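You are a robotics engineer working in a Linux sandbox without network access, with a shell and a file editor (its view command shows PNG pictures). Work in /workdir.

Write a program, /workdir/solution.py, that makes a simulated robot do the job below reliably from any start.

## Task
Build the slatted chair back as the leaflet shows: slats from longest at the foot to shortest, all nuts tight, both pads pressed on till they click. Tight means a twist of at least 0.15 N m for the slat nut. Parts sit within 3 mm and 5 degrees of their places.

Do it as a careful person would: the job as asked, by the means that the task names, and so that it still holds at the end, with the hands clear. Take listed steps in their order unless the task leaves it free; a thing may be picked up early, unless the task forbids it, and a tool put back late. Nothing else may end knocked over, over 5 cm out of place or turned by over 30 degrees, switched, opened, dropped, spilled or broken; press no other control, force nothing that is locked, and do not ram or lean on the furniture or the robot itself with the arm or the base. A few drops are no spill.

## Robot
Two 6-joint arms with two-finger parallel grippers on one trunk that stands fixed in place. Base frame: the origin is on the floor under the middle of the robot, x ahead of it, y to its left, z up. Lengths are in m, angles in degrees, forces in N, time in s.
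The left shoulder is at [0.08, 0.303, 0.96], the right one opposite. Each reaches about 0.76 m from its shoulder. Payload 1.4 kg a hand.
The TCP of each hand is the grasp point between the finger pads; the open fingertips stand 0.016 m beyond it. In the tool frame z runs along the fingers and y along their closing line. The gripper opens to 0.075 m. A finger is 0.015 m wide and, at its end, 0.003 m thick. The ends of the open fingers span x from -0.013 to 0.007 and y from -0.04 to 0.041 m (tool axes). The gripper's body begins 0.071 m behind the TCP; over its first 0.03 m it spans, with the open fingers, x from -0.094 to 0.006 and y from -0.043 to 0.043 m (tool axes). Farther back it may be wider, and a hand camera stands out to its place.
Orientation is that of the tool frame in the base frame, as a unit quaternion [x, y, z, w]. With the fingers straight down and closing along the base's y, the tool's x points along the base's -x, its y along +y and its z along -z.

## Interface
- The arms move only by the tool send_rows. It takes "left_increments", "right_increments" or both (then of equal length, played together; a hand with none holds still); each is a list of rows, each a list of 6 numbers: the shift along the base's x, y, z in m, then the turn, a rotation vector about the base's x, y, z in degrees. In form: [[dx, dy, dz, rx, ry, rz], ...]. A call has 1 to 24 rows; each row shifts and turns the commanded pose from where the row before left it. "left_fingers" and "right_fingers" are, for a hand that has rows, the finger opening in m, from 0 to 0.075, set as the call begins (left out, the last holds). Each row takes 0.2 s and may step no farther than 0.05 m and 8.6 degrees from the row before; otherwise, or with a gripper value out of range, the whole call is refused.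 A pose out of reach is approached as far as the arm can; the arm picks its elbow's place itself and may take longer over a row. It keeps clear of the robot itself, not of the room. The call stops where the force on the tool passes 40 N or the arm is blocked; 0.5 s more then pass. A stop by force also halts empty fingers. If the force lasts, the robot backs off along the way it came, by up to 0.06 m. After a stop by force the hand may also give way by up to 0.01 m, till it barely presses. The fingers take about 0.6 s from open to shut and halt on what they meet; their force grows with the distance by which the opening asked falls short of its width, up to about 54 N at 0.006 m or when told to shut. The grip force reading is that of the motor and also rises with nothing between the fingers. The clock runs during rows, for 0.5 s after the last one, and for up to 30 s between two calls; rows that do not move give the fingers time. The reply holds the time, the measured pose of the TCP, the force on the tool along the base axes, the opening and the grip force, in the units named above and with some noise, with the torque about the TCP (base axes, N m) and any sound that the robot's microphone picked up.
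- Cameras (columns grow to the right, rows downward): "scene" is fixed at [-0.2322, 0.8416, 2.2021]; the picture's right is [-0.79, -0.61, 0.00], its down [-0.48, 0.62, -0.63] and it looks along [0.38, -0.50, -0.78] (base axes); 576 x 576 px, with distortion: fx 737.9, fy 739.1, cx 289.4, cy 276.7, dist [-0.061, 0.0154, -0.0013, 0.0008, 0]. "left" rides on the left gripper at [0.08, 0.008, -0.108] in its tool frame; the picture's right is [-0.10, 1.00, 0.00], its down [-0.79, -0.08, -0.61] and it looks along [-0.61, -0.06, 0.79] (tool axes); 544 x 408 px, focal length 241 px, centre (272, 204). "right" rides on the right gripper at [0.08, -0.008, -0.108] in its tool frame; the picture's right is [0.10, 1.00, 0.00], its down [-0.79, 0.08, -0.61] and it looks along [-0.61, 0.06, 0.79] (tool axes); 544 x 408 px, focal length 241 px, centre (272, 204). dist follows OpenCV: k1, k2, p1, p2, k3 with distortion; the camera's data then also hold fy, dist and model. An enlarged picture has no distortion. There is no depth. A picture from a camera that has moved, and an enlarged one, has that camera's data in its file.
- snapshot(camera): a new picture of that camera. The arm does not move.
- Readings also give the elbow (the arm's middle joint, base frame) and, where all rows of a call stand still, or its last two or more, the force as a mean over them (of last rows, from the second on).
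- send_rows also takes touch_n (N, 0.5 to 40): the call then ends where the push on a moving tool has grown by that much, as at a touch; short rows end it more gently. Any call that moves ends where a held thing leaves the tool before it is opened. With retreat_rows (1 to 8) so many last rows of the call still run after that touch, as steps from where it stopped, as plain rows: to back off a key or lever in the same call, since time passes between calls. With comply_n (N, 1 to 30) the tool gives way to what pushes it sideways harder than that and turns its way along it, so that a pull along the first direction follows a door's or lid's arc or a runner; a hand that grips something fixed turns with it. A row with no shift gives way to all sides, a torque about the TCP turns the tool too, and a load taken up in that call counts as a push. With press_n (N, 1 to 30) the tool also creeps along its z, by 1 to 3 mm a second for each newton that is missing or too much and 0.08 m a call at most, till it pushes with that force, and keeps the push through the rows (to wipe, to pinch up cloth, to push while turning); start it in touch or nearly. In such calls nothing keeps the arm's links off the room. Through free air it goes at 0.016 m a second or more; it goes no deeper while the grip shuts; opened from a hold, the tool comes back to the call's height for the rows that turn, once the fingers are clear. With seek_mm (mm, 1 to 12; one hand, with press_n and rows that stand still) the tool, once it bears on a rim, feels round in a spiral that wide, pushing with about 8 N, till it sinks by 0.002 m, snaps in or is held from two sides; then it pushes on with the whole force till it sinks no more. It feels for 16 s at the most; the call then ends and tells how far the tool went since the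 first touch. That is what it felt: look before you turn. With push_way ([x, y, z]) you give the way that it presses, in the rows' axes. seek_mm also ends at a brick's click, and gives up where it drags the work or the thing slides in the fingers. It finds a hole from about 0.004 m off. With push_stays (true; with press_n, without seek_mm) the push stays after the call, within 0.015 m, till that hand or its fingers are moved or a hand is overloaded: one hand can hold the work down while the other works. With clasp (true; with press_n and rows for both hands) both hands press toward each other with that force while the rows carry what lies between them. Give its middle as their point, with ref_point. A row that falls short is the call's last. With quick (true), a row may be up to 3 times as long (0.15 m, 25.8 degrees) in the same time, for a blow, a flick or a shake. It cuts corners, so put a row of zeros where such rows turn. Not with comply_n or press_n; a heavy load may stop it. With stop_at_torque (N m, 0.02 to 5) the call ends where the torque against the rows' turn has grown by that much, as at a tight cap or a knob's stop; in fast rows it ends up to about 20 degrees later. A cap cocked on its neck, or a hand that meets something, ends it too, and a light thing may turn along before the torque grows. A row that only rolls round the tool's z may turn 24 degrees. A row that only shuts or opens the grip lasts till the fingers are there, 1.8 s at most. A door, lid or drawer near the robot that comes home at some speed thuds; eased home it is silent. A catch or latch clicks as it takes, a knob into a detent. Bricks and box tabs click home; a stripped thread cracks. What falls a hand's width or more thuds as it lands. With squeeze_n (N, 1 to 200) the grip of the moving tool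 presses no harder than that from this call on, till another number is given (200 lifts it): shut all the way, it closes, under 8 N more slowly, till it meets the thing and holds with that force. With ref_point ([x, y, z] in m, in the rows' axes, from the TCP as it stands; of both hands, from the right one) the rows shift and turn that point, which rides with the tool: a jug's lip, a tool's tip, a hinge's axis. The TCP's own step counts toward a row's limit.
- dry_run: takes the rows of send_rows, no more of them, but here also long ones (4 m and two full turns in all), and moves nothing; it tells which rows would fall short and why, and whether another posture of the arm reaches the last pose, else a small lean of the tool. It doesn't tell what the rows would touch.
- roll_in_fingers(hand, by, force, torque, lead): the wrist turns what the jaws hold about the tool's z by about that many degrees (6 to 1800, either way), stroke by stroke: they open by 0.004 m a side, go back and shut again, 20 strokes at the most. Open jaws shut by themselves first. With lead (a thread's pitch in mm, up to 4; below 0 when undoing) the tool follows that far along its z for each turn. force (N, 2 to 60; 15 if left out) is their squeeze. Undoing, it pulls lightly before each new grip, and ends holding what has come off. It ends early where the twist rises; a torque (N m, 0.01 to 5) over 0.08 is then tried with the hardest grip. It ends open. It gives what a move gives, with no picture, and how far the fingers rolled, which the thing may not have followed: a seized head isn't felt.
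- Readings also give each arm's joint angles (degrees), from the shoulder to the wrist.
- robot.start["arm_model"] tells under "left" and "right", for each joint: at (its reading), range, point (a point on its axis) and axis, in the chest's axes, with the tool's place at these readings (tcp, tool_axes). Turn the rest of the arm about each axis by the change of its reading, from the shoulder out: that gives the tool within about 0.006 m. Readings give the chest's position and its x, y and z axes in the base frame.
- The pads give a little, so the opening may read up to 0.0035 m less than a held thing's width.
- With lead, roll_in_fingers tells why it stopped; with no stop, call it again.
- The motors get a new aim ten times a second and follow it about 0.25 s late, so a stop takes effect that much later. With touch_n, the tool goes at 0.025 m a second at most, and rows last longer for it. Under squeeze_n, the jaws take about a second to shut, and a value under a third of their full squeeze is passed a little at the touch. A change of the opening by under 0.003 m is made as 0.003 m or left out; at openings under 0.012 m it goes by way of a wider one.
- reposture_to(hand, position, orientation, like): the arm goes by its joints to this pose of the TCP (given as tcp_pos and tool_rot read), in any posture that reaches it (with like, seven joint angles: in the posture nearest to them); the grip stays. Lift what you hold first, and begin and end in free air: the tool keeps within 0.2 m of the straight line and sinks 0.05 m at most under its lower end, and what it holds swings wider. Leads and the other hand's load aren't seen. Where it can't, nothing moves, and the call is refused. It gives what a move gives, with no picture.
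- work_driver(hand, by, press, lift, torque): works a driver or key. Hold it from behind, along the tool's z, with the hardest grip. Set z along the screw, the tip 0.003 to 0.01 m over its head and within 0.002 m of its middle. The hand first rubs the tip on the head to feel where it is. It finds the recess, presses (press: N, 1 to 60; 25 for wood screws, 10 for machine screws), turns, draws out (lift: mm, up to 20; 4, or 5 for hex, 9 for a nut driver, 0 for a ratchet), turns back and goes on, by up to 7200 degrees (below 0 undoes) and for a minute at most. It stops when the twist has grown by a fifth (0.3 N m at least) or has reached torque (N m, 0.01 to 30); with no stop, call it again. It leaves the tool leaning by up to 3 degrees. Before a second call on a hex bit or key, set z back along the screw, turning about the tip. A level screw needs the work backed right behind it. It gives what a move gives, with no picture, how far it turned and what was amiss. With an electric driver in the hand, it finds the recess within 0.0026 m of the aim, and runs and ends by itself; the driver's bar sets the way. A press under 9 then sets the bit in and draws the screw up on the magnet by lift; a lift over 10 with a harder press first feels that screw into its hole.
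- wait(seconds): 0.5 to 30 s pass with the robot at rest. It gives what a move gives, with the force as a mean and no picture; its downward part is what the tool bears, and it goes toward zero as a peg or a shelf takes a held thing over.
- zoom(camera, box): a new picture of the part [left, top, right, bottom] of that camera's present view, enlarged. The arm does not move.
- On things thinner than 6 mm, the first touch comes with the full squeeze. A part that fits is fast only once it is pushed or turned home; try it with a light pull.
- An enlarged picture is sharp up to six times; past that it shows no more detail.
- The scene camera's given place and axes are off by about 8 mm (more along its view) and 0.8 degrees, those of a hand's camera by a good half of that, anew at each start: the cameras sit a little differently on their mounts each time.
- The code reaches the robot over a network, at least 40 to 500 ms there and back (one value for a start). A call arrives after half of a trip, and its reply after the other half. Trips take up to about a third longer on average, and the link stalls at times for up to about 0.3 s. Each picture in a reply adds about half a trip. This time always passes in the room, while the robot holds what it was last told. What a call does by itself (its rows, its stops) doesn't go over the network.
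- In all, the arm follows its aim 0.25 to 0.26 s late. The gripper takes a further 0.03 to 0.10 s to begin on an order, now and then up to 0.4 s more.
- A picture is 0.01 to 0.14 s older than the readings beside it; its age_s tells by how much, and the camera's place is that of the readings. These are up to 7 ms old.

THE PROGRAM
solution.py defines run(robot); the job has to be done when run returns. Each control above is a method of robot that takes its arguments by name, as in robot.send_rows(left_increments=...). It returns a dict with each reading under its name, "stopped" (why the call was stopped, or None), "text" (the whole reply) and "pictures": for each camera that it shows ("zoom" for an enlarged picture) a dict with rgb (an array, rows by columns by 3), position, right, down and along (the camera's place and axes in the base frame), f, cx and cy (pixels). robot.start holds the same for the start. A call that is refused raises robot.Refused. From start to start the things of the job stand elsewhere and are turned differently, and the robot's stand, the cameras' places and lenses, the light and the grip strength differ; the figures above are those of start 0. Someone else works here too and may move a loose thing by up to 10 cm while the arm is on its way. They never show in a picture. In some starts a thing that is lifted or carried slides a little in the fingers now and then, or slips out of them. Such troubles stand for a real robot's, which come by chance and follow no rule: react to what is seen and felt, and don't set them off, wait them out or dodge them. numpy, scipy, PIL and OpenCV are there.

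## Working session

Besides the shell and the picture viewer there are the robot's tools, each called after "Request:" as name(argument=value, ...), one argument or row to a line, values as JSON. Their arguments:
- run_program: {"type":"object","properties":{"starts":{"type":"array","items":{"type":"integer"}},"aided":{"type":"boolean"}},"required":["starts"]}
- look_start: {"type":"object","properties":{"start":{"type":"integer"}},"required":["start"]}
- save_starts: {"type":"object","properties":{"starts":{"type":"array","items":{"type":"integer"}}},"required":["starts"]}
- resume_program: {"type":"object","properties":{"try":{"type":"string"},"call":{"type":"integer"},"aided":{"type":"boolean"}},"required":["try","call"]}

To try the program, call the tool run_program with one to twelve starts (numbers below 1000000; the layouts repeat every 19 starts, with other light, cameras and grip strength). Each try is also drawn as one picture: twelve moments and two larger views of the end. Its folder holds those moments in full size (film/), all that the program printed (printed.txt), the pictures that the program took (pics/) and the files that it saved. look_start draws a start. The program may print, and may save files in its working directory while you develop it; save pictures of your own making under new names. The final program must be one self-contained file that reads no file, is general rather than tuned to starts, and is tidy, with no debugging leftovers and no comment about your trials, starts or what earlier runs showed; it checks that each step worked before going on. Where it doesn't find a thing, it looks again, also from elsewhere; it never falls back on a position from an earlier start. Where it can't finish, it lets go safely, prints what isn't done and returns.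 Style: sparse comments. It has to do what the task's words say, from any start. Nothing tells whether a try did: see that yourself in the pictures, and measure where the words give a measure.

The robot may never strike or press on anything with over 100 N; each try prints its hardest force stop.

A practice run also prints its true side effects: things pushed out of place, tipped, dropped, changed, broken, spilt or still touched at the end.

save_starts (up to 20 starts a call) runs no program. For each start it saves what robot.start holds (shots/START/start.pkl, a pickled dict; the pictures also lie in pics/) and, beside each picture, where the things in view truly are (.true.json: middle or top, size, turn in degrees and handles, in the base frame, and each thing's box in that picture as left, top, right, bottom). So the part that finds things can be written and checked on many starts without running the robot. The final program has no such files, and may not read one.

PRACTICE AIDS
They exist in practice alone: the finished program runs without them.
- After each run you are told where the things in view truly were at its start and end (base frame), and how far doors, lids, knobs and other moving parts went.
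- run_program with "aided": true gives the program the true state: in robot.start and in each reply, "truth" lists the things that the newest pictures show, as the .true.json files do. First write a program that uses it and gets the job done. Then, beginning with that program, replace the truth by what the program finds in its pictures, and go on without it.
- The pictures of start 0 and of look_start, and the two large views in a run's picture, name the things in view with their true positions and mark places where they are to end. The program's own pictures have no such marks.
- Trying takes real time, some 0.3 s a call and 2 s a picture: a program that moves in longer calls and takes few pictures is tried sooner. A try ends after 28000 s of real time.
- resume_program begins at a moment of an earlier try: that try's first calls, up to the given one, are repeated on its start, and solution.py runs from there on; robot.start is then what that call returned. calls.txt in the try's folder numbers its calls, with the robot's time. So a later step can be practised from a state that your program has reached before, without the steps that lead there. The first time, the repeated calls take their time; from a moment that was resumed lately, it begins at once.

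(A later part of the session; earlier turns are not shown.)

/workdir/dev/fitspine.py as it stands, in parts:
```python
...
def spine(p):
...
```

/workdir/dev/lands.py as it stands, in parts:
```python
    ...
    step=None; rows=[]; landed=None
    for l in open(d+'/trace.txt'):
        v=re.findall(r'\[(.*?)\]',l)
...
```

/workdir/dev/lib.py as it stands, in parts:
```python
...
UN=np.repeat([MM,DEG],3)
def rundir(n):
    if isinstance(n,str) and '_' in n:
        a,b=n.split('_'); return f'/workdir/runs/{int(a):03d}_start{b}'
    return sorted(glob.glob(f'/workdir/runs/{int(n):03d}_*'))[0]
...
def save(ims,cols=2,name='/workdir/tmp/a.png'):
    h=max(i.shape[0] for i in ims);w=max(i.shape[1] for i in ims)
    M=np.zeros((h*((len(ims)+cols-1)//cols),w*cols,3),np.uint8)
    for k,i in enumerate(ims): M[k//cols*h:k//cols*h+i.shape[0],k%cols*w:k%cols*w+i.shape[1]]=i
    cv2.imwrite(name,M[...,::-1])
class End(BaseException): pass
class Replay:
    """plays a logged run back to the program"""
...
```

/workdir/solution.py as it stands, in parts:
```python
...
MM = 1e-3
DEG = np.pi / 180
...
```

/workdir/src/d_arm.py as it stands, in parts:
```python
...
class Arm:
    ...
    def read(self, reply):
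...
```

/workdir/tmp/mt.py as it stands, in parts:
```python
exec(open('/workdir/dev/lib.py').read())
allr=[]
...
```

Request:
run_program(
  starts=[2,11,15,18],
  aided=true,
)

```text
start 2: the program ran to its end; ended at 173 s after 74 calls; force stops 0; side effects: none; picture: runs/032_start2/film.png
truly, at the start (base frame, m): backrest spine middle [0.466, 0.069, 0.764], turned -90.0 degrees; rubber buffer middle [0.381, -0.166, 0.746], turned 170.0 degrees; extra long slat middle [0.466, 0.304, 0.778], turned -90.0 degrees; rubber buffer middle [0.379, -0.327, 0.746], turned -31.0 degrees; long slat middle [0.466, 0.514, 0.774], turned -90.0 degrees; rubber buffer middle [0.437, -0.223, 0.755], turned -124.0 degrees; medium slat middle [0.466, 0.444, 0.772], turned -90.0 degrees; rubber buffer middle [0.466, -0.361, 0.755], turned -90.0 degrees; short slat middle [0.466, 0.374, 0.769], turned -90.0 degrees; slat nut middle [0.529, -0.169, 0.762], turned -90.0 degrees; slat nut middle [0.529, -0.233, 0.762], turned -90.0 degrees; slat nut middle [0.529, -0.297, 0.762], turned -90.0 degrees; slat nut middle [0.506, -0.401, 0.749], turned 179.0 degrees; lumbar pad middle [0.615, -0.197, 0.763], turned 27.0 degrees; lumbar pad middle [0.603, -0.325, 0.763], turned 0.0 degrees; slat board middle [0.466, 0.409, 0.753], turned -90.0 degrees
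truly, at the end (base frame, m): backrest spine middle [0.466, 0.069, 0.764], turned -90.0 degrees; rubber buffer middle [0.381, -0.166, 0.746], turned 170.0 degrees; extra long slat middle [0.466, 0.304, 0.778], turned -90.0 degrees; rubber buffer middle [0.379, -0.327, 0.746], turned -31.0 degrees; long slat middle [0.466, 0.514, 0.774], turned -90.0 degrees; rubber buffer middle [0.437, -0.223, 0.755], turned -124.0 degrees; medium slat middle [0.466, 0.444, 0.772], turned -90.0 degrees; rubber buffer middle [0.466, -0.361, 0.755], turned -90.0 degrees; short slat middle [0.466, 0.374, 0.769], turned -90.0 degrees; slat nut middle [0.529, -0.169, 0.762], turned -90.0 degrees; slat nut middle [0.529, -0.233, 0.762], turned -90.0 degrees; slat nut middle [0.529, -0.297, 0.762], turned -90.0 degrees; slat nut middle [0.506, -0.401, 0.749], turned 179.0 degrees; lumbar pad middle [0.615, -0.197, 0.763], turned 27.0 degrees; lumbar pad middle [0.603, -0.325, 0.763], turned 0.0 degrees; buffer board middle [0.541, -0.265, 0.751], turned -90.0 degrees

start 11: the program ran to its end; ended at 485 s after 198 calls; force stops 0; side effects: none; picture: runs/032_start11/film.png
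truly, at the start (base frame, m): backrest spine middle [0.466, 0.069, 0.764], turned -90.0 degrees; rubber buffer middle [0.376, -0.217, 0.746], turned -149.0 degrees; extra long slat middle [0.466, 0.304, 0.778], turned -90.0 degrees; rubber buffer middle [0.496, -0.348, 0.755], turned 95.0 degrees; long slat middle [0.466, 0.514, 0.774], turned -90.0 degrees; rubber buffer middle [0.411, -0.279, 0.746], turned -144.0 degrees; medium slat middle [0.466, 0.444, 0.772], turned -90.0 degrees; rubber buffer middle [0.374, -0.341, 0.746], turned -107.0 degrees; short slat middle [0.466, 0.374, 0.769], turned -90.0 degrees; slat nut middle [0.529, -0.169, 0.762], turned -90.0 degrees; slat nut middle [0.529, -0.233, 0.762], turned -90.0 degrees; slat nut middle [0.529, -0.297, 0.762], turned -90.0 degrees; slat nut middle [0.458, -0.408, 0.752], turned 132.0 degrees; lumbar pad middle [0.603, -0.205, 0.763], turned 0.0 degrees; lumbar pad middle [0.603, -0.325, 0.763], turned 0.0 degrees; slat board middle [0.466, 0.409, 0.753], turned -90.0 degrees
truly, at the end (base frame, m): backrest spine middle [0.466, 0.069, 0.764], turned -90.0 degrees; rubber buffer middle [0.376, -0.217, 0.746], turned -149.0 degrees; extra long slat middle [0.466, 0.304, 0.778], turned -90.0 degrees; rubber buffer middle [0.496, -0.348, 0.755], turned 95.0 degrees; long slat middle [0.466, 0.514, 0.774], turned -90.0 degrees; rubber buffer middle [0.411, -0.279, 0.746], turned -144.0 degrees; medium slat middle [0.466, 0.444, 0.772], turned -90.0 degrees; rubber buffer middle [0.374, -0.341, 0.746], turned -107.0 degrees; short slat middle [0.466, 0.374, 0.769], turned -90.0 degrees; slat nut middle [0.529, -0.169, 0.762], turned -90.0 degrees; slat nut middle [0.529, -0.233, 0.762], turned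 -90.0 degrees; slat nut middle [0.529, -0.297, 0.762], turned -90.0 degrees; slat nut middle [0.458, -0.408, 0.752], turned 132.0 degrees; lumbar pad middle [0.603, -0.205, 0.763], turned 0.0 degrees; lumbar pad middle [0.603, -0.325, 0.763], turned 0.0 degrees; buffer board middle [0.541, -0.265, 0.751], turned -90.0 degrees
Trying again: the views of the spine do not agree.
Trying again: the views of the spine do not agree.

start 15: the program ran to its end; ended at 196 s after 82 calls; force stops 0; side effects: none; picture: runs/032_start15/film.png
truly, at the start (base frame, m): backrest spine middle [0.394, -0.003, 0.764], turned -91.0 degrees; rubber buffer middle [0.304, -0.24, 0.746], turned 46.0 degrees; extra long slat middle [0.395, 0.234, 0.778], turned -90.0 degrees; rubber buffer middle [0.362, -0.318, 0.754], turned 87.0 degrees; long slat middle [0.395, 0.444, 0.774], turned -90.0 degrees; rubber buffer middle [0.305, -0.377, 0.746], turned -165.0 degrees; medium slat middle [0.395, 0.374, 0.772], turned -90.0 degrees; rubber buffer middle [0.339, -0.435, 0.746], turned 100.0 degrees; short slat middle [0.395, 0.304, 0.769], turned -90.0 degrees; slat nut middle [0.458, -0.24, 0.762], turned -90.0 degrees; slat nut middle [0.458, -0.304, 0.762], turned -90.0 degrees; slat nut middle [0.458, -0.368, 0.762], turned -90.0 degrees; slat nut middle [0.438, -0.468, 0.751], turned 125.0 degrees; lumbar pad middle [0.532, -0.276, 0.763], turned 0.0 degrees; lumbar pad middle [0.532, -0.396, 0.763], turned 0.0 degrees; slat board middle [0.395, 0.339, 0.753], turned -90.0 degrees
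truly, at the end (base frame, m): backrest spine middle [0.394, -0.003, 0.764], turned -91.0 degrees; rubber buffer middle [0.304, -0.24, 0.746], turned 46.0 degrees; extra long slat middle [0.395, 0.234, 0.778], turned -90.0 degrees; rubber buffer middle [0.362, -0.318, 0.754], turned 87.0 degrees; long slat middle [0.395, 0.444, 0.774], turned -90.0 degrees; rubber buffer middle [0.305, -0.377, 0.746], turned -165.0 degrees; medium slat middle [0.395, 0.374, 0.772], turned -90.0 degrees; rubber buffer middle [0.339, -0.435, 0.746], turned 100.0 degrees; short slat middle [0.395, 0.304, 0.769], turned -90.0 degrees; slat nut middle [0.458, -0.24, 0.762], turned -90.0 degrees; slat nut middle [0.458, -0.304, 0.762], turned -90.0 degrees; slat nut middle [0.458, -0.368, 0.762], turned -90.0 degrees; slat nut middle [0.438, -0.468, 0.751], turned 125.0 degrees; lumbar pad middle [0.532, -0.276, 0.763], turned 0.0 degrees; lumbar pad middle [0.532, -0.396, 0.763], turned 0.0 degrees; buffer board middle [0.47, -0.336, 0.751], turned -90.0 degrees

start 18: the program ran to its end; ended at 152 s after 69 calls; force stops 0; side effects: none; picture: runs/032_start18/film.png
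truly, at the start (base frame, m): backrest spine middle [0.466, -0.001, 0.764], turned -90.0 degrees; rubber buffer middle [0.366, -0.258, 0.746], turned 112.0 degrees; extra long slat middle [0.466, 0.234, 0.778], turned -90.0 degrees; rubber buffer middle [0.449, -0.279, 0.755], turned 180.0 degrees; long slat middle [0.466, 0.444, 0.774], turned -90.0 degrees; rubber buffer middle [0.385, -0.365, 0.746], turned 61.0 degrees; medium slat middle [0.466, 0.374, 0.772], turned -90.0 degrees; rubber buffer middle [0.46, -0.393, 0.755], turned 135.0 degrees; short slat middle [0.466, 0.304, 0.769], turned -90.0 degrees; slat nut middle [0.529, -0.24, 0.762], turned -90.0 degrees; slat nut middle [0.529, -0.304, 0.762], turned -90.0 degrees; slat nut middle [0.515, -0.358, 0.757], turned 72.0 degrees; slat nut middle [0.485, -0.455, 0.756], turned 89.0 degrees; lumbar pad middle [0.603, -0.276, 0.763], turned 0.0 degrees; lumbar pad middle [0.603, -0.396, 0.763], turned 0.0 degrees; slat board middle [0.466, 0.339, 0.753], turned -90.0 degrees
truly, at the end (base frame, m): backrest spine middle [0.466, -0.001, 0.764], turned -90.0 degrees; rubber buffer middle [0.366, -0.258, 0.746], turned 112.0 degrees; extra long slat middle [0.466, 0.234, 0.778], turned -90.0 degrees; rubber buffer middle [0.449, -0.279, 0.755], turned 180.0 degrees; long slat middle [0.466, 0.444, 0.774], turned -90.0 degrees; rubber buffer middle [0.385, -0.365, 0.746], turned 61.0 degrees; medium slat middle [0.466, 0.374, 0.772], turned -90.0 degrees; rubber buffer middle [0.46, -0.393, 0.755], turned 135.0 degrees; short slat middle [0.466, 0.304, 0.769], turned -90.0 degrees; slat nut middle [0.529, -0.24, 0.762], turned -90.0 degrees; slat nut middle [0.529, -0.304, 0.762], turned -90.0 degrees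; slat nut middle [0.515, -0.358, 0.757], turned 72.0 degrees; slat nut middle [0.485, -0.455, 0.756], turned 89.0 degrees; lumbar pad middle [0.603, -0.276, 0.763], turned 0.0 degrees; lumbar pad middle [0.603, -0.396, 0.763], turned 0.0 degrees; buffer board middle [0.541, -0.336, 0.751], turned -90.0 degrees
```

```bash
cd /workdir; grep -h CLOSE runs/032_*/trace.txt | cut -c1-80 | awk '{printf "%s:%s%s ",$1,$5,$6} END{print ""}'; cat > tmp/c.py <<'E'
exec(open('/workdir/dev/lib.py').read())
import re
ims=[]
for s in (2,11,15,18):
    r=Replay(f'32_{s}')
    for l in open(rundir(f'32_{s}')+'/trace.txt'):
        if 'CLOSE slat nut' in l:
            i=int(l.split()[0]); im=cv2.imread(r.files[i])[...,::-1][24:384,92:452]; im=cv2.resize(im,None,fx=.8,fy=.8,interpolation=cv2.INTER_AREA).copy(); cv2.putText(im,f'{s} {i}',(4,14),0,.5,(255,0,255),1); ims.append(im)
save(ims,4)
E
python3 tmp/c.py
```

```text
188:nut90 191:nut90 195:nut90 198:nut90 59:buffer31 62:buffer31 66:buffer31 69:buffer31 72:nut51 75:nut51 79:nut51 82:nut51 58:nut7 61:nut7 66:nut7 69:nut7 63:nut20 66:nut20 71:nut20 74:nut20 
```

View /workdir/tmp/a.png

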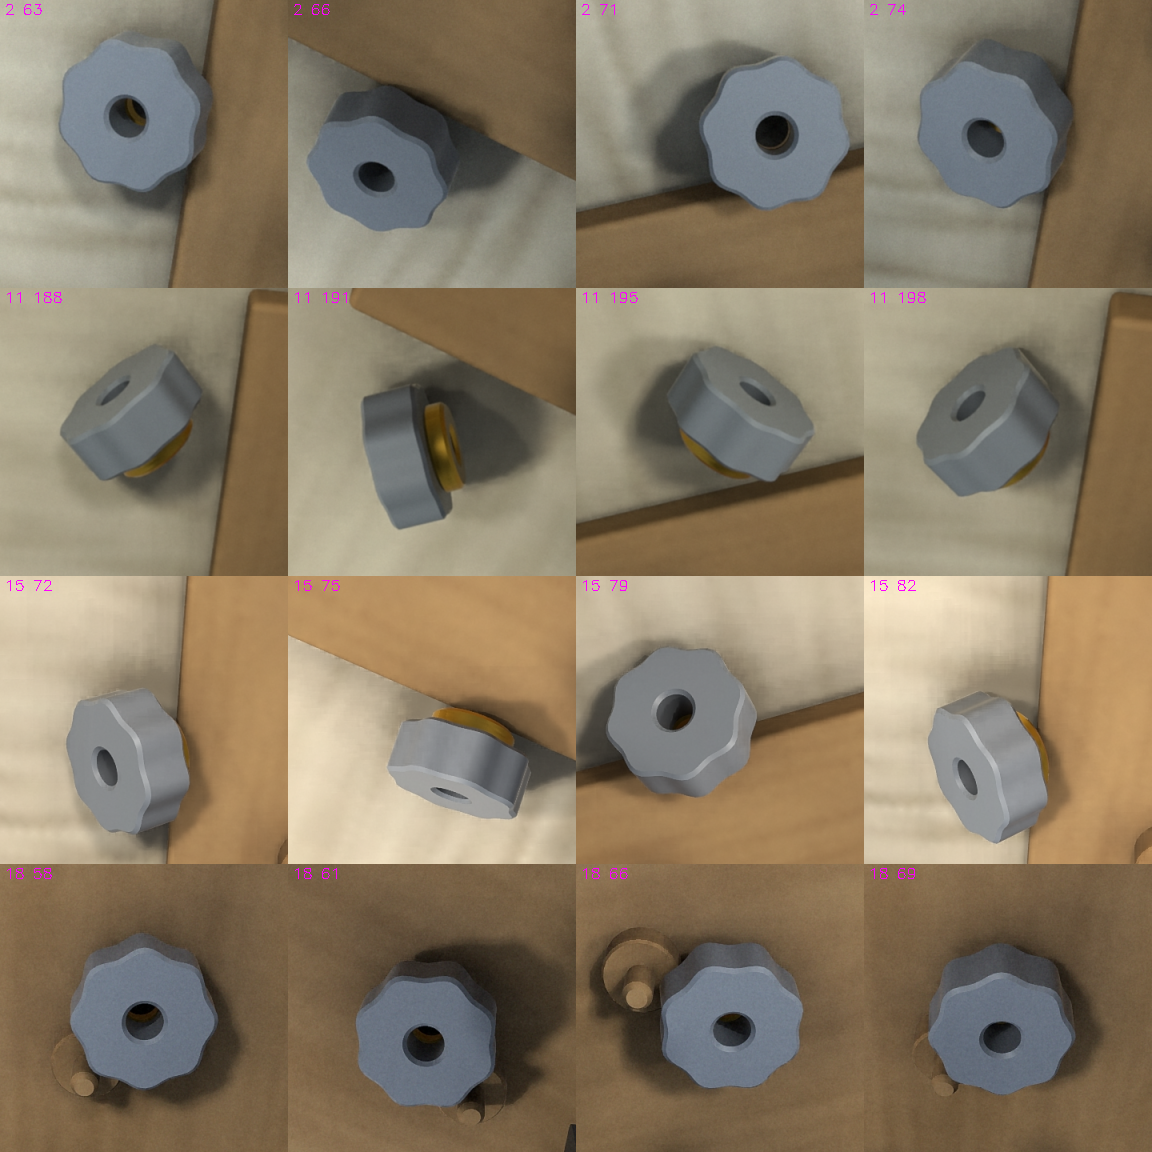

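```bash
cd /workdir; cat > dev/calres.py <<'E'
"""calres.py runs: residuals of the calibration of logged runs (their own program)"""
import sys
exec(open('/workdir/dev/lib.py').read())
for run_ in sys.argv[1:]:
    r=Replay(run_,200); G={}; os.chdir('/workdir/tmp'); exec(compile(open(rundir(run_)+'/solution.py').read(),'p','exec'),G); G['print']=lambda *a:0
    s0=G['Calibration'].solve; last={}
    def solve(c,n): o=s0(c,n); last.update(c=c,o=o); return o
    G['Calibration'].solve=solve; f0=G['fit_fingers']
    def ff(arm,v):
        f0(arm,v)
        if arm.name=='right':
            c=last['c']; print(run_,len(last['o']),last['o'].round(0).astype(int),c.spine[:3,3]/MM)
            for a in c.arms: print('   base',a.errors[:6]/UN,'j',(a.errors[6:12]/DEG).round(1),'m',(a.errors[12:18]/UN).round(1),'sl',a.errors[18:]/DEG)
    G['fit_fingers']=ff
    G['Job'].pull_spine=lambda j:(_ for _ in ()).throw(End()); 
    try: G['run'](r)
    except End: pass
E
python3 dev/calres.py 32_11 31_11 32_15 32_2 2>&1 | cut -c1-200 | head -24
```

```text
32_11 22 [   4    2    2    1    8    2    2    1    1    1    3   19   21   15 1318   28   15   26   10   18   17   21] [438.71  68.96 746.08]
   base [ 1.41  0.85 -1.69  0.12 -0.94  0.01] j [-0.7  0.8  0.3  2.9 -1.7  0.3] m [-0.2  2.5 -1.   0.1  0.1  0.1] sl [ 0.07 -0.01 -0.01  0.04  0.09  0.1 ]
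   base [-1.41 -0.85  1.69  0.01 -0.48 -0.03] j [ 0.6  0.1  1.4  2.1  0.8 -0.4] m [-0.   0.2 -0.8 -0.  -0.  -0.1] sl [ 0.12 -0.    0.   -0.    0.12  0.12]
32_11 22 [   3    2    4    2    2    3    2    2    3    2    2   10    7   13 1349   12   11    8   13   10   14   12] [441.19  65.18 744.35]
   base [ 1.22  1.4  -2.99  0.3  -0.87  0.03] j [-0.6  1.1 -0.4  3.2 -1.7  0.4] m [-0.7  0.5 -0.  -0.   0.1  0.1] sl [ 0.11  0.02 -0.02  0.05  0.07  0.11]
   base [-1.22 -1.4   2.99 -0.   -0.55 -0.05] j [ 0.4  0.   1.7  2.9  1.3 -0.4] m [ 1.2  0.2 -1.7  0.   0.  -0. ] sl [ 0.12  0.   -0.    0.    0.12  0.12]
32_11 22 [ 3  2  5  2  2  2  2  2  3  1  2  3 12  3  1  2  1  2  3  2  4  3] [436.13  66.04 748.15]
   base [ 0.24  4.22 -1.22  0.25 -0.98  0.08] j [-0.2  0.9 -0.3  3.3 -1.7  0.4] m [-0.5  1.6 -0.3  0.   0.1  0.1] sl [ 0.08  0.03 -0.01  0.06  0.07  0.07]
   base [-0.24 -4.22  1.22 -0.23 -0.91 -0.1 ] j [-0.1  1.7 -1.1  5.1  1.  -0.2] m [ 6.3  3.3 -8.8 -0.2  0.1 -0.2] sl [ 0.18  0.   -0.    0.02  0.08  0.12]
31_11 21 [3 3 2 4 2 2 1 2 2 2 3 4 3 4 2 3 2 3 2 1 4] [433.94  63.84 751.98]
   base [ 0.24  2.02  0.17  0.19 -1.11  0.03] j [-0.1  1.3 -1.   4.  -1.7  0.4] m [-1.3  2.1 -1.2  0.1  0.2  0.1] sl [ 0.15  0.01 -0.01  0.06  0.1   0.09]
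   base [-0.24 -2.02 -0.17 -0.06 -1.   -0.09] j [-0.2  1.5 -1.5  5.7  0.9 -0.2] m [ 6.4  3.9 -9.8 -0.2  0.1 -0.2] sl [ 0.17  0.01 -0.01  0.04  0.14  0.1 ]
32_15 22 [2 2 2 2 2 3 1 1 2 3 2 4 2 3 4 1 2 2 2 1 2 2] [387.41   5.2  744.07]
   base [ 0.65  2.48 -0.99 -0.01 -0.7   0.05] j [-0.4  1.4 -0.8  0.4  1.6 -0.3] m [ 0.4  5.1 -5.7  0.3 -0.5 -0.4] sl [ 0.14  0.01 -0.01  0.03  0.04  0.11]
   base [-0.65 -2.48  0.99 -0.24 -0.37 -0.04] j [ 0.4  0.2  0.1 -1.1 -0.8  3.2] m [ 6.6  3.7 -1.4 -0.3  0.3  0.2] sl [0.16 0.01 0.01 0.02 0.06 0.1 ]
32_2 22 [3 3 3 5 2 2 1 1 2 2 1 3 1 2 3 2 2 6 2 2 2 2] [461.66  63.88 743.53]
   base [-1.81  1.42  0.74  0.03 -0.4  -0.  ] j [ 1.1  0.7 -0.4 -1.9 -0.2 -3.5] m [ -4.2   3.6 -13.5   0.1  -0.3   0.2] sl [ 0.12  0.   -0.01  0.03  0.11  0.06]
   base [ 1.81 -1.42 -0.74 -0.35 -0.8   0.05] j [-0.5  0.8 -0.3  0.5  2.7  1.9] m [ 1.3  1.8  5.   0.1 -0.5 -0.3] sl [ 0.16  0.01 -0.    0.    0.14  0.1 ]
```

```bash
cd /workdir; ls; wc -l src/*.py dev/*.py | tail -60
```

```text
dev
pics
runs
shots
solution.py
src
src_031
start0
tmp
    85 src/a_math.py
   202 src/b_shapes.py
   212 src/c_vision.py
   260 src/d_arm.py
   167 src/e_parts.py
   171 src/f_job.py
   426 src/g_job.py
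     9 dev/build.py
    18 dev/cal12.py
    17 dev/calres.py
   104 dev/drv.py
    41 dev/e1.py
    13 dev/e10.py
     7 dev/e11.py
    15 dev/e12.py
    16 dev/e13.py
    31 dev/e14.py
    54 dev/e15.py
    16 dev/e16.py
    24 dev/e17.py
    16 dev/e18.py
     7 dev/e19.py
    25 dev/e2.py
    11 dev/e20.py
    42 dev/e3.py
    56 dev/e4.py
    51 dev/e5.py
     5 dev/e6.py
     6 dev/e7.py
    11 dev/e8.py
    24 dev/e9.py
     4 dev/ed.py
    36 dev/errfit.py
    33 dev/errfit2.py
    34 dev/errfit3.py
    21 dev/fake.py
    43 dev/fitfinger.py
    41 dev/fitparts.py
    49 dev/fitparts2.py
    28 dev/fitspine.py
    49 dev/kin.py
    15 dev/lands.py
    74 dev/lib.py
    57 dev/lib0.py
    11 dev/mont.py
     9 dev/prof.py
    15 dev/rec.py
    29 dev/rp.py
    15 dev/scores.py
    90 dev/sfm.py
    22 dev/smoke.py
    12 dev/util.py
   207 dev/vis.py
  3036 total
```

```bash
cd /workdir; cat src/a_math.py src/b_shapes.py
```

```text
import itertools
import re
from dataclasses import dataclass

import cv2
import numpy as np
from scipy.spatial import ConvexHull
from scipy.spatial.transform import Rotation

MM = 1e-3
DEG = np.pi / 180
UP = np.array([0., 0., 1.])


def rot(v):
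    return cv2.Rodrigues(np.array(v, float))[0]


def rotvec(R):
    return Rotation.from_matrix(R).as_rotvec()


def unit(v):
    return v / (np.linalg.norm(v, axis=-1, keepdims=True) + 1e-12)


def pose(R=np.eye(3), p=(0, 0, 0)):
    T = np.eye(4)
    T[:3, :3], T[:3, 3] = R, p
    return T


def shift(x=0, y=0, z=0):
    return pose(p=np.array([x, y, z]) * MM)


def turn(x=0, y=0, z=0):
    return pose(rot(np.array([x, y, z]) * DEG))


def inv(T):
    return pose(T[:3, :3].T, -T[:3, :3].T @ T[:3, 3])


def move(T, P):
    return P @ T[:3, :3].T + T[:3, 3]


def nudge(T, x):
    """T shifted by x[:3] and turned about its own origin by x[3:], both in the parent's axes."""
    return pose(rot(x[3:6]) @ T[:3, :3], T[:3, 3] + x[:3])


def gap(A, B):
    """The nudge that takes B to A."""
    return np.r_[A[:3, 3] - B[:3, 3], rotvec(A[:3, :3] @ B[:3, :3].T)]


def norm(v):
    return float(np.linalg.norm(v))


def heading(T):
    return np.arctan2(T[1, 0] - T[0, 1], T[0, 0] + T[1, 1]) / DEG


def slope(T):
    return np.arccos(np.clip(T[2, 2], -1, 1)) / DEG


def level(T):
    return pose(p=T[:3, 3]) @ turn(z=heading(T))


def down(yaw=0, tilt=0, lean=0):
    """Fingers down; tilt swings their tips forward, lean along the closing line."""
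    return turn(z=yaw) @ turn(x=lean) @ turn(y=180 - tilt)


def spread(R, mm, deg):
    """Covariance of a pose from its deviations along the axes R."""
    B = np.kron(np.eye(2), R[:3, :3])
    return B @ np.diag(np.r_[np.ones(3) * mm * MM, np.ones(3) * deg * DEG] ** 2) @ B.T


def ring(w, h, r, z, at=(0, 0), n=5):
    """A rounded rectangle, anticlockwise."""
    a = (np.arange(4)[:, None] + np.linspace(0, 1, n)).ravel() * np.pi / 2
    corners = np.repeat([[1, 1], [-1, 1], [-1, -1], [1, -1]], n, 0) * [w / 2 - r, h / 2 - r]
    return np.c_[corners + r * np.c_[np.cos(a), np.sin(a)] + at, np.full(4 * n, z)]


def circle(r, z, at=(0, 0), n=20, lobes=0):
    a = np.arange(n) * 2 * np.pi / n
    r = r - lobes * np.cos(8 * a)
    return np.c_[r * np.cos(a) + at[0], r * np.sin(a) + at[1], np.full(n, z)]


class Shape:
    """The edges of a thing and the convex solids that hide them; built in mm, kept in m."""
    NONE, OUTLINE, CREASE, CORNER = range(4)

    def __init__(self, step):
        self.step, self.rows, self.solids, self.holes = step, [], [], []

    def edge(self, a, b, n1, n2, kind, through=-1, step=None):
        n = max(1, int(norm(b - a) / (step or self.step) + .3))
        for t in (np.arange(n) + .5) / n:
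            self.rows.append(np.r_[(a + t * (b - a)) * MM, unit(b - a), n1, n2, kind, through])

    def loft(self, rings, kinds, sides=True, step=None, solid=True):
        R = np.array(rings, float)
        E = np.roll(R, -1, 1) - R
        N = unit(np.cross(E[:-1] + E[1:], R[1:] - R[:-1]))
        for i, kind in enumerate(kinds):
            for j in range(R.shape[1] if kind else 0):
                below = N[i - 1, j] if i else UP if kind == self.CORNER else -UP
                self.edge(R[i, j], R[i, j] + E[i, j], N[i, j] if i < len(N) else UP, below, kind, step=step)
        for i, j in np.ndindex(N.shape[:2] if sides else 0):
            if norm(R[i + 1, j] - R[i, j]) > 3:
                self.edge(R[i, j], R[i + 1, j], N[i, j], N[i, j - 1], self.OUTLINE)
        if solid:
            self.solid(R.reshape(-1, 3))

    def solid(self, points):
        self.solids.append(np.unique(ConvexHull(points * MM).equations.round(6), axis=0))

    def hole(self, top, bottom=None):
        N = unit(np.cross(UP, np.roll(top, -1, 0) - top))
        for j in range(len(top)):
            self.edge(top[j - 1], top[j], UP, N[j - 1], self.CREASE, -2)
            if bottom is not None:
                self.edge(bottom[j - 1], bottom[j], N[j - 1], -UP, self.OUTLINE, len(self.holes))
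        if bottom is not None:
            self.holes.append((top * MM, N, bottom[0, 2] * MM))

    def finish(self, inside=(), outside=()):
        """inside and outside are groups of points that have, and have not, the thing's colour."""
        A = np.array(self.rows)
        self.P, self.D, self.N1, self.N2 = A[:, :3], A[:, 3:6], A[:, 6:9], A[:, 9:12]
        self.kind, self.through = A[:, 12], A[:, 13]
        self.probes = [(np.array(group) * MM, wanted) for groups, wanted in ((inside, 1), (outside, 0)) for group in groups]
        return self

    def hides(self, eye, P, grow=-.3):
        hidden = np.zeros(len(P), bool)
        for planes in self.solids:
            rate = (eye - P) @ planes[:, :3].T
            t = (grow * MM - P @ planes[:, :3].T - planes[:, 3]) / np.where(np.abs(rate) < 1e-9, 1e-9, rate)
            hidden |= np.where(rate < -1e-9, t, 0).max(1).clip(0) < np.where(rate >= -1e-9, t, 1).min(1).clip(None, 1)
        for hole in self.holes:
            hidden &= ~(self.through_hole(hole, eye, P, grow / 2) & self.through_hole(hole, eye, P, grow / 2, True))
        return hidden

    @staticmethod
    def through_hole(hole, eye, P, margin, lower=False):
        """Whether the rays from P to the eye pass the hole's upper or lower mouth."""
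        top, N, bottom = hole
        rise = np.maximum((bottom if lower else top[0, 2]) - P[:, 2:], 0)
        mouth = P + (eye - P) * rise / (eye - P)[:, 2:]
        return ((mouth[:, None] - top) * N).sum(2).min(1) > margin * MM

    def touches(self, P, grow):
        return any(((P @ planes[:, :3].T + planes[:, 3]).max(1) < grow * MM).any() for planes in self.solids)

    def visible(self, eye):
        ray = unit(eye - self.P)
        a, b = (ray * self.N1).sum(1), (ray * self.N2).sum(1)
        seen = np.where(self.kind == self.CORNER, np.minimum(a, b) > .05,
                        (a * b < 0) | ((self.kind == self.CREASE) & (np.minimum(a, b) > 0)))
        plain = np.where(seen & (self.through == -1))[0]
        seen[plain] = ~self.hides(eye, self.P[plain])
        for k, hole in enumerate(self.holes):
            i = np.where(seen & (self.through == k))[0]
            seen[i] = self.through_hole(hole, eye, self.P[i], .5)
        return seen


POSTS = -88.5 + 80 * np.arange(4)
BAR_TOP, POST_TOP, STUD_TOP, FOOT_TOP = 16, 35.2, 49.3, 10
BUFFER_HEIGHT, SLAT_HEIGHT, KEY_FOOT, KEY_TOP, KEY_AT = 12, 6.6, 18.3, 28, 75


def spine_shape():
    s = Shape(2)
    s.loft([ring(309.8, 56.3, 20, z, (26.6, 0), 7) for z in (0, BAR_TOP)], [s.NONE, s.CREASE], False, 4)
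    s.loft([ring(56, 100.3, 10, z, (-153.5, 0)) for z in (0, FOOT_TOP)], [s.NONE, s.CREASE], False, 4)
    for y in (-33, 0, 33):
        s.hole(circle(4.35, FOOT_TOP, (-158.5, y), 10))
    for x in POSTS:
        s.loft([ring(19.8, 13.8, 2, BAR_TOP, (x, 0), 3), ring(19.8, 13.8, 2, POST_TOP - 1, (x, 0), 3),
                ring(17.8, 11.8, 1, POST_TOP, (x, 0), 3)], [s.CORNER, s.CREASE, s.CREASE])
        s.loft([circle(r, z, (x, 0), 12) for r, z in ((2.73, POST_TOP), (2.73, STUD_TOP - 1), (1.83, STUD_TOP))],
               [s.NONE, s.OUTLINE, s.CREASE])
    inside = [(x, 20, BAR_TOP) for x in POSTS + [40, 40, 40, 22]] + [(x, 41, FOOT_TOP) for x in (-172, -136)] + [(174, 6, BAR_TOP)]
    outside = [(x, 42, 8) for x in POSTS + 40] + [(194, 8, 8), (-194, 30, 5), (-153, 63, 5), (-113, 44, 5)]
    return s.finish(*([np.vstack([points, np.array(points) * [1, -1, 1]])] for points in (inside, outside)))


def buffer_shape():
    s = Shape(1.5)
    s.loft([ring(36 - 2 * inset, 32 - 2 * inset, 5 - inset, z) for inset, z in ((.5, 0), (0, .5), (0, 11.5), (.5, 12))],
           [s.OUTLINE, s.OUTLINE, s.CREASE, s.CREASE])
    s.hole(ring(21.4, 15.4, 1, 11.5, n=2), ring(21.4, 15.4, 1, .5, n=2))
    return s.finish([ring(29, 24, 6, 12, n=3)], [ring(54, 50, 16, 6, n=3)])


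def nut_shape():
    s = Shape(1.5)
    s.loft([circle(r, z, n=48, lobes=.63) for r, z in ((12.58, 4.85), (12.58, 13.45), (12.03, 14))],
           [s.OUTLINE, s.CREASE, s.CREASE], False, solid=False)
    s.solid(np.vstack([circle(12, z) for z in (4.85, 13.4)]))
    s.hole(circle(3.93, 14, n=14))
    s.hole(circle(3.44, 13.4, n=14))
    return s.finish([circle(8, 14, n=12)], [circle(22, 9, n=12)])


def pad_shape():
    s = Shape(2.5)
    rings = [ring(70, 47.9, 15.2, 0), ring(74, 52.5, 17.3, 13.6)]
    for a in np.radians([0, 25, 50, 70, 90]):
        inset = 9.8 * (1 - np.cos(a))
        rings.append(ring(74 - 2 * inset, 52.5 - 2 * inset, 17.3 - .8 * inset, 18.5 + 10.5 * np.sin(a)))
    s.loft(rings, [s.OUTLINE, s.CREASE] + [s.OUTLINE] * 5)
    return s.finish([np.vstack([ring(58, 38, 14, 26, n=3), circle(5, 29, n=6)])], [ring(100, 78, 30, 14, n=3)])


def bow(x):
    """How far a slat has risen at x from its middle."""
    return 15.3 * (np.maximum(np.abs(x) - 31, 0) / 100) ** 2


def slat_shape(length, keys):
    s, end = Shape(4), length / 2 - 12.8
    quarter = np.array([(x, 20) for x in np.linspace(0, end, 9)[:-1]]
                       + [(end + 12.8 * np.sin(a), 7.2 + 12.8 * np.cos(a)) for a in np.linspace(0, np.pi / 2, 5)])
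    half = np.vstack([quarter, quarter[:0:-1] * [1, -1]])
    rim = np.vstack([half, -half])[::-1]
    rim = np.c_[rim, bow(rim[:, 0])]
    for a, b in zip(rim, np.roll(rim, -1, 0)):
        x = (a[0] + b[0]) / 2
        out, top = unit(np.cross(b - a, UP)), unit(np.array([bow(x - .5) - bow(x + .5), 0, 1]))
        s.edge(a + SLAT_HEIGHT * UP, b + SLAT_HEIGHT * UP, top, out, s.CREASE, -2)
        s.edge(a, b, out, -top, s.OUTLINE, -2)
    for low, high in itertools.pairwise(np.array([-1, -.55, -.2, .2, .55, 1]) * length / 2):
        s.solid(np.array([(x, y, bow(x) + z) for x in (low, high) for y in (-20, 20) for z in (0, SLAT_HEIGHT)]))
    s.step = 1.5
    s.hole(ring(15, 20.9, 1, SLAT_HEIGHT, n=2), ring(15, 20.9, 1, 0, n=2))
    for x in keys:
        s.loft([ring(39.2, 31.7, 2, z, (x, 0), 2) for z in (5, KEY_FOOT)], [s.NONE, s.CREASE], False)
        s.loft([ring(23.8, 10, 1.5, KEY_FOOT, (x, 0), 2), ring(23.8, 10, 1.5, KEY_TOP - 1.5, (x, 0), 2),
                ring(20.8, 7, 1, KEY_TOP, (x, 0), 2)], [s.CORNER, s.CREASE, s.CREASE])

    def across(x, z):
        return [(x, y, bow(x) + z) for y in (-6, 0, 6)]
    body = [(x, y, bow(x) + SLAT_HEIGHT) for x in (-110, -45, -20, 20, 45, 110) for y in (-14, 14) if abs(x) < end]
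    return s.finish([body] + [across(way * (length / 2 - 6), SLAT_HEIGHT) for way in (-1, 1)],
                    [circle(3, SLAT_HEIGHT, n=4)] + [across(way * (length / 2 + 7), 3) for way in (-1, 1)])


def finger_pieces(width):
    """The convex pieces of both fingers in the tool frame, each as two rings."""
    sections = ((-71, -60, 11, 3, 31), (-45, -50, 11, 3, 17.9), (-14.4, -29.2, 8.1, 0, 6.9), (16, -6, 6.1, 0, 2.74))
    pieces = []
    for side in (-1, 1):
        rings = [np.array([(x, side * (width / 2 + y), z) for x, y in ((x0, y0), (x1, y0), (x1, y1), (x0, y1))])[::side]
                 for z, x0, x1, y0, y1 in sections]
        pieces += itertools.pairwise(rings)
    return pieces


def hand_points(width):
    """Points on the fingers, the body and the camera's case, in the tool frame."""
    rings = [a + t * (b - a) for a, b in finger_pieces(width) for t in np.linspace(0, 1, 9)]
    rings += [(r + np.roll(r, 1, 0)) / 2 for r in rings]
    hull = [(x, y, -71) for x in range(-94, 7, 10) for y in range(-44, 45, 11)]
    case = [(x, y, -92) for x in range(60, 101, 10) for y in range(-30, 31, 10)]
    return np.vstack(rings + [hull, case]) * MM


def fingers_shape(width):
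    s = Shape(1.5)
    for k, rings in enumerate(finger_pieces(width)):
        s.loft(rings, [s.NONE, s.OUTLINE if k % 3 == 2 else s.NONE])
    return s.finish()
```

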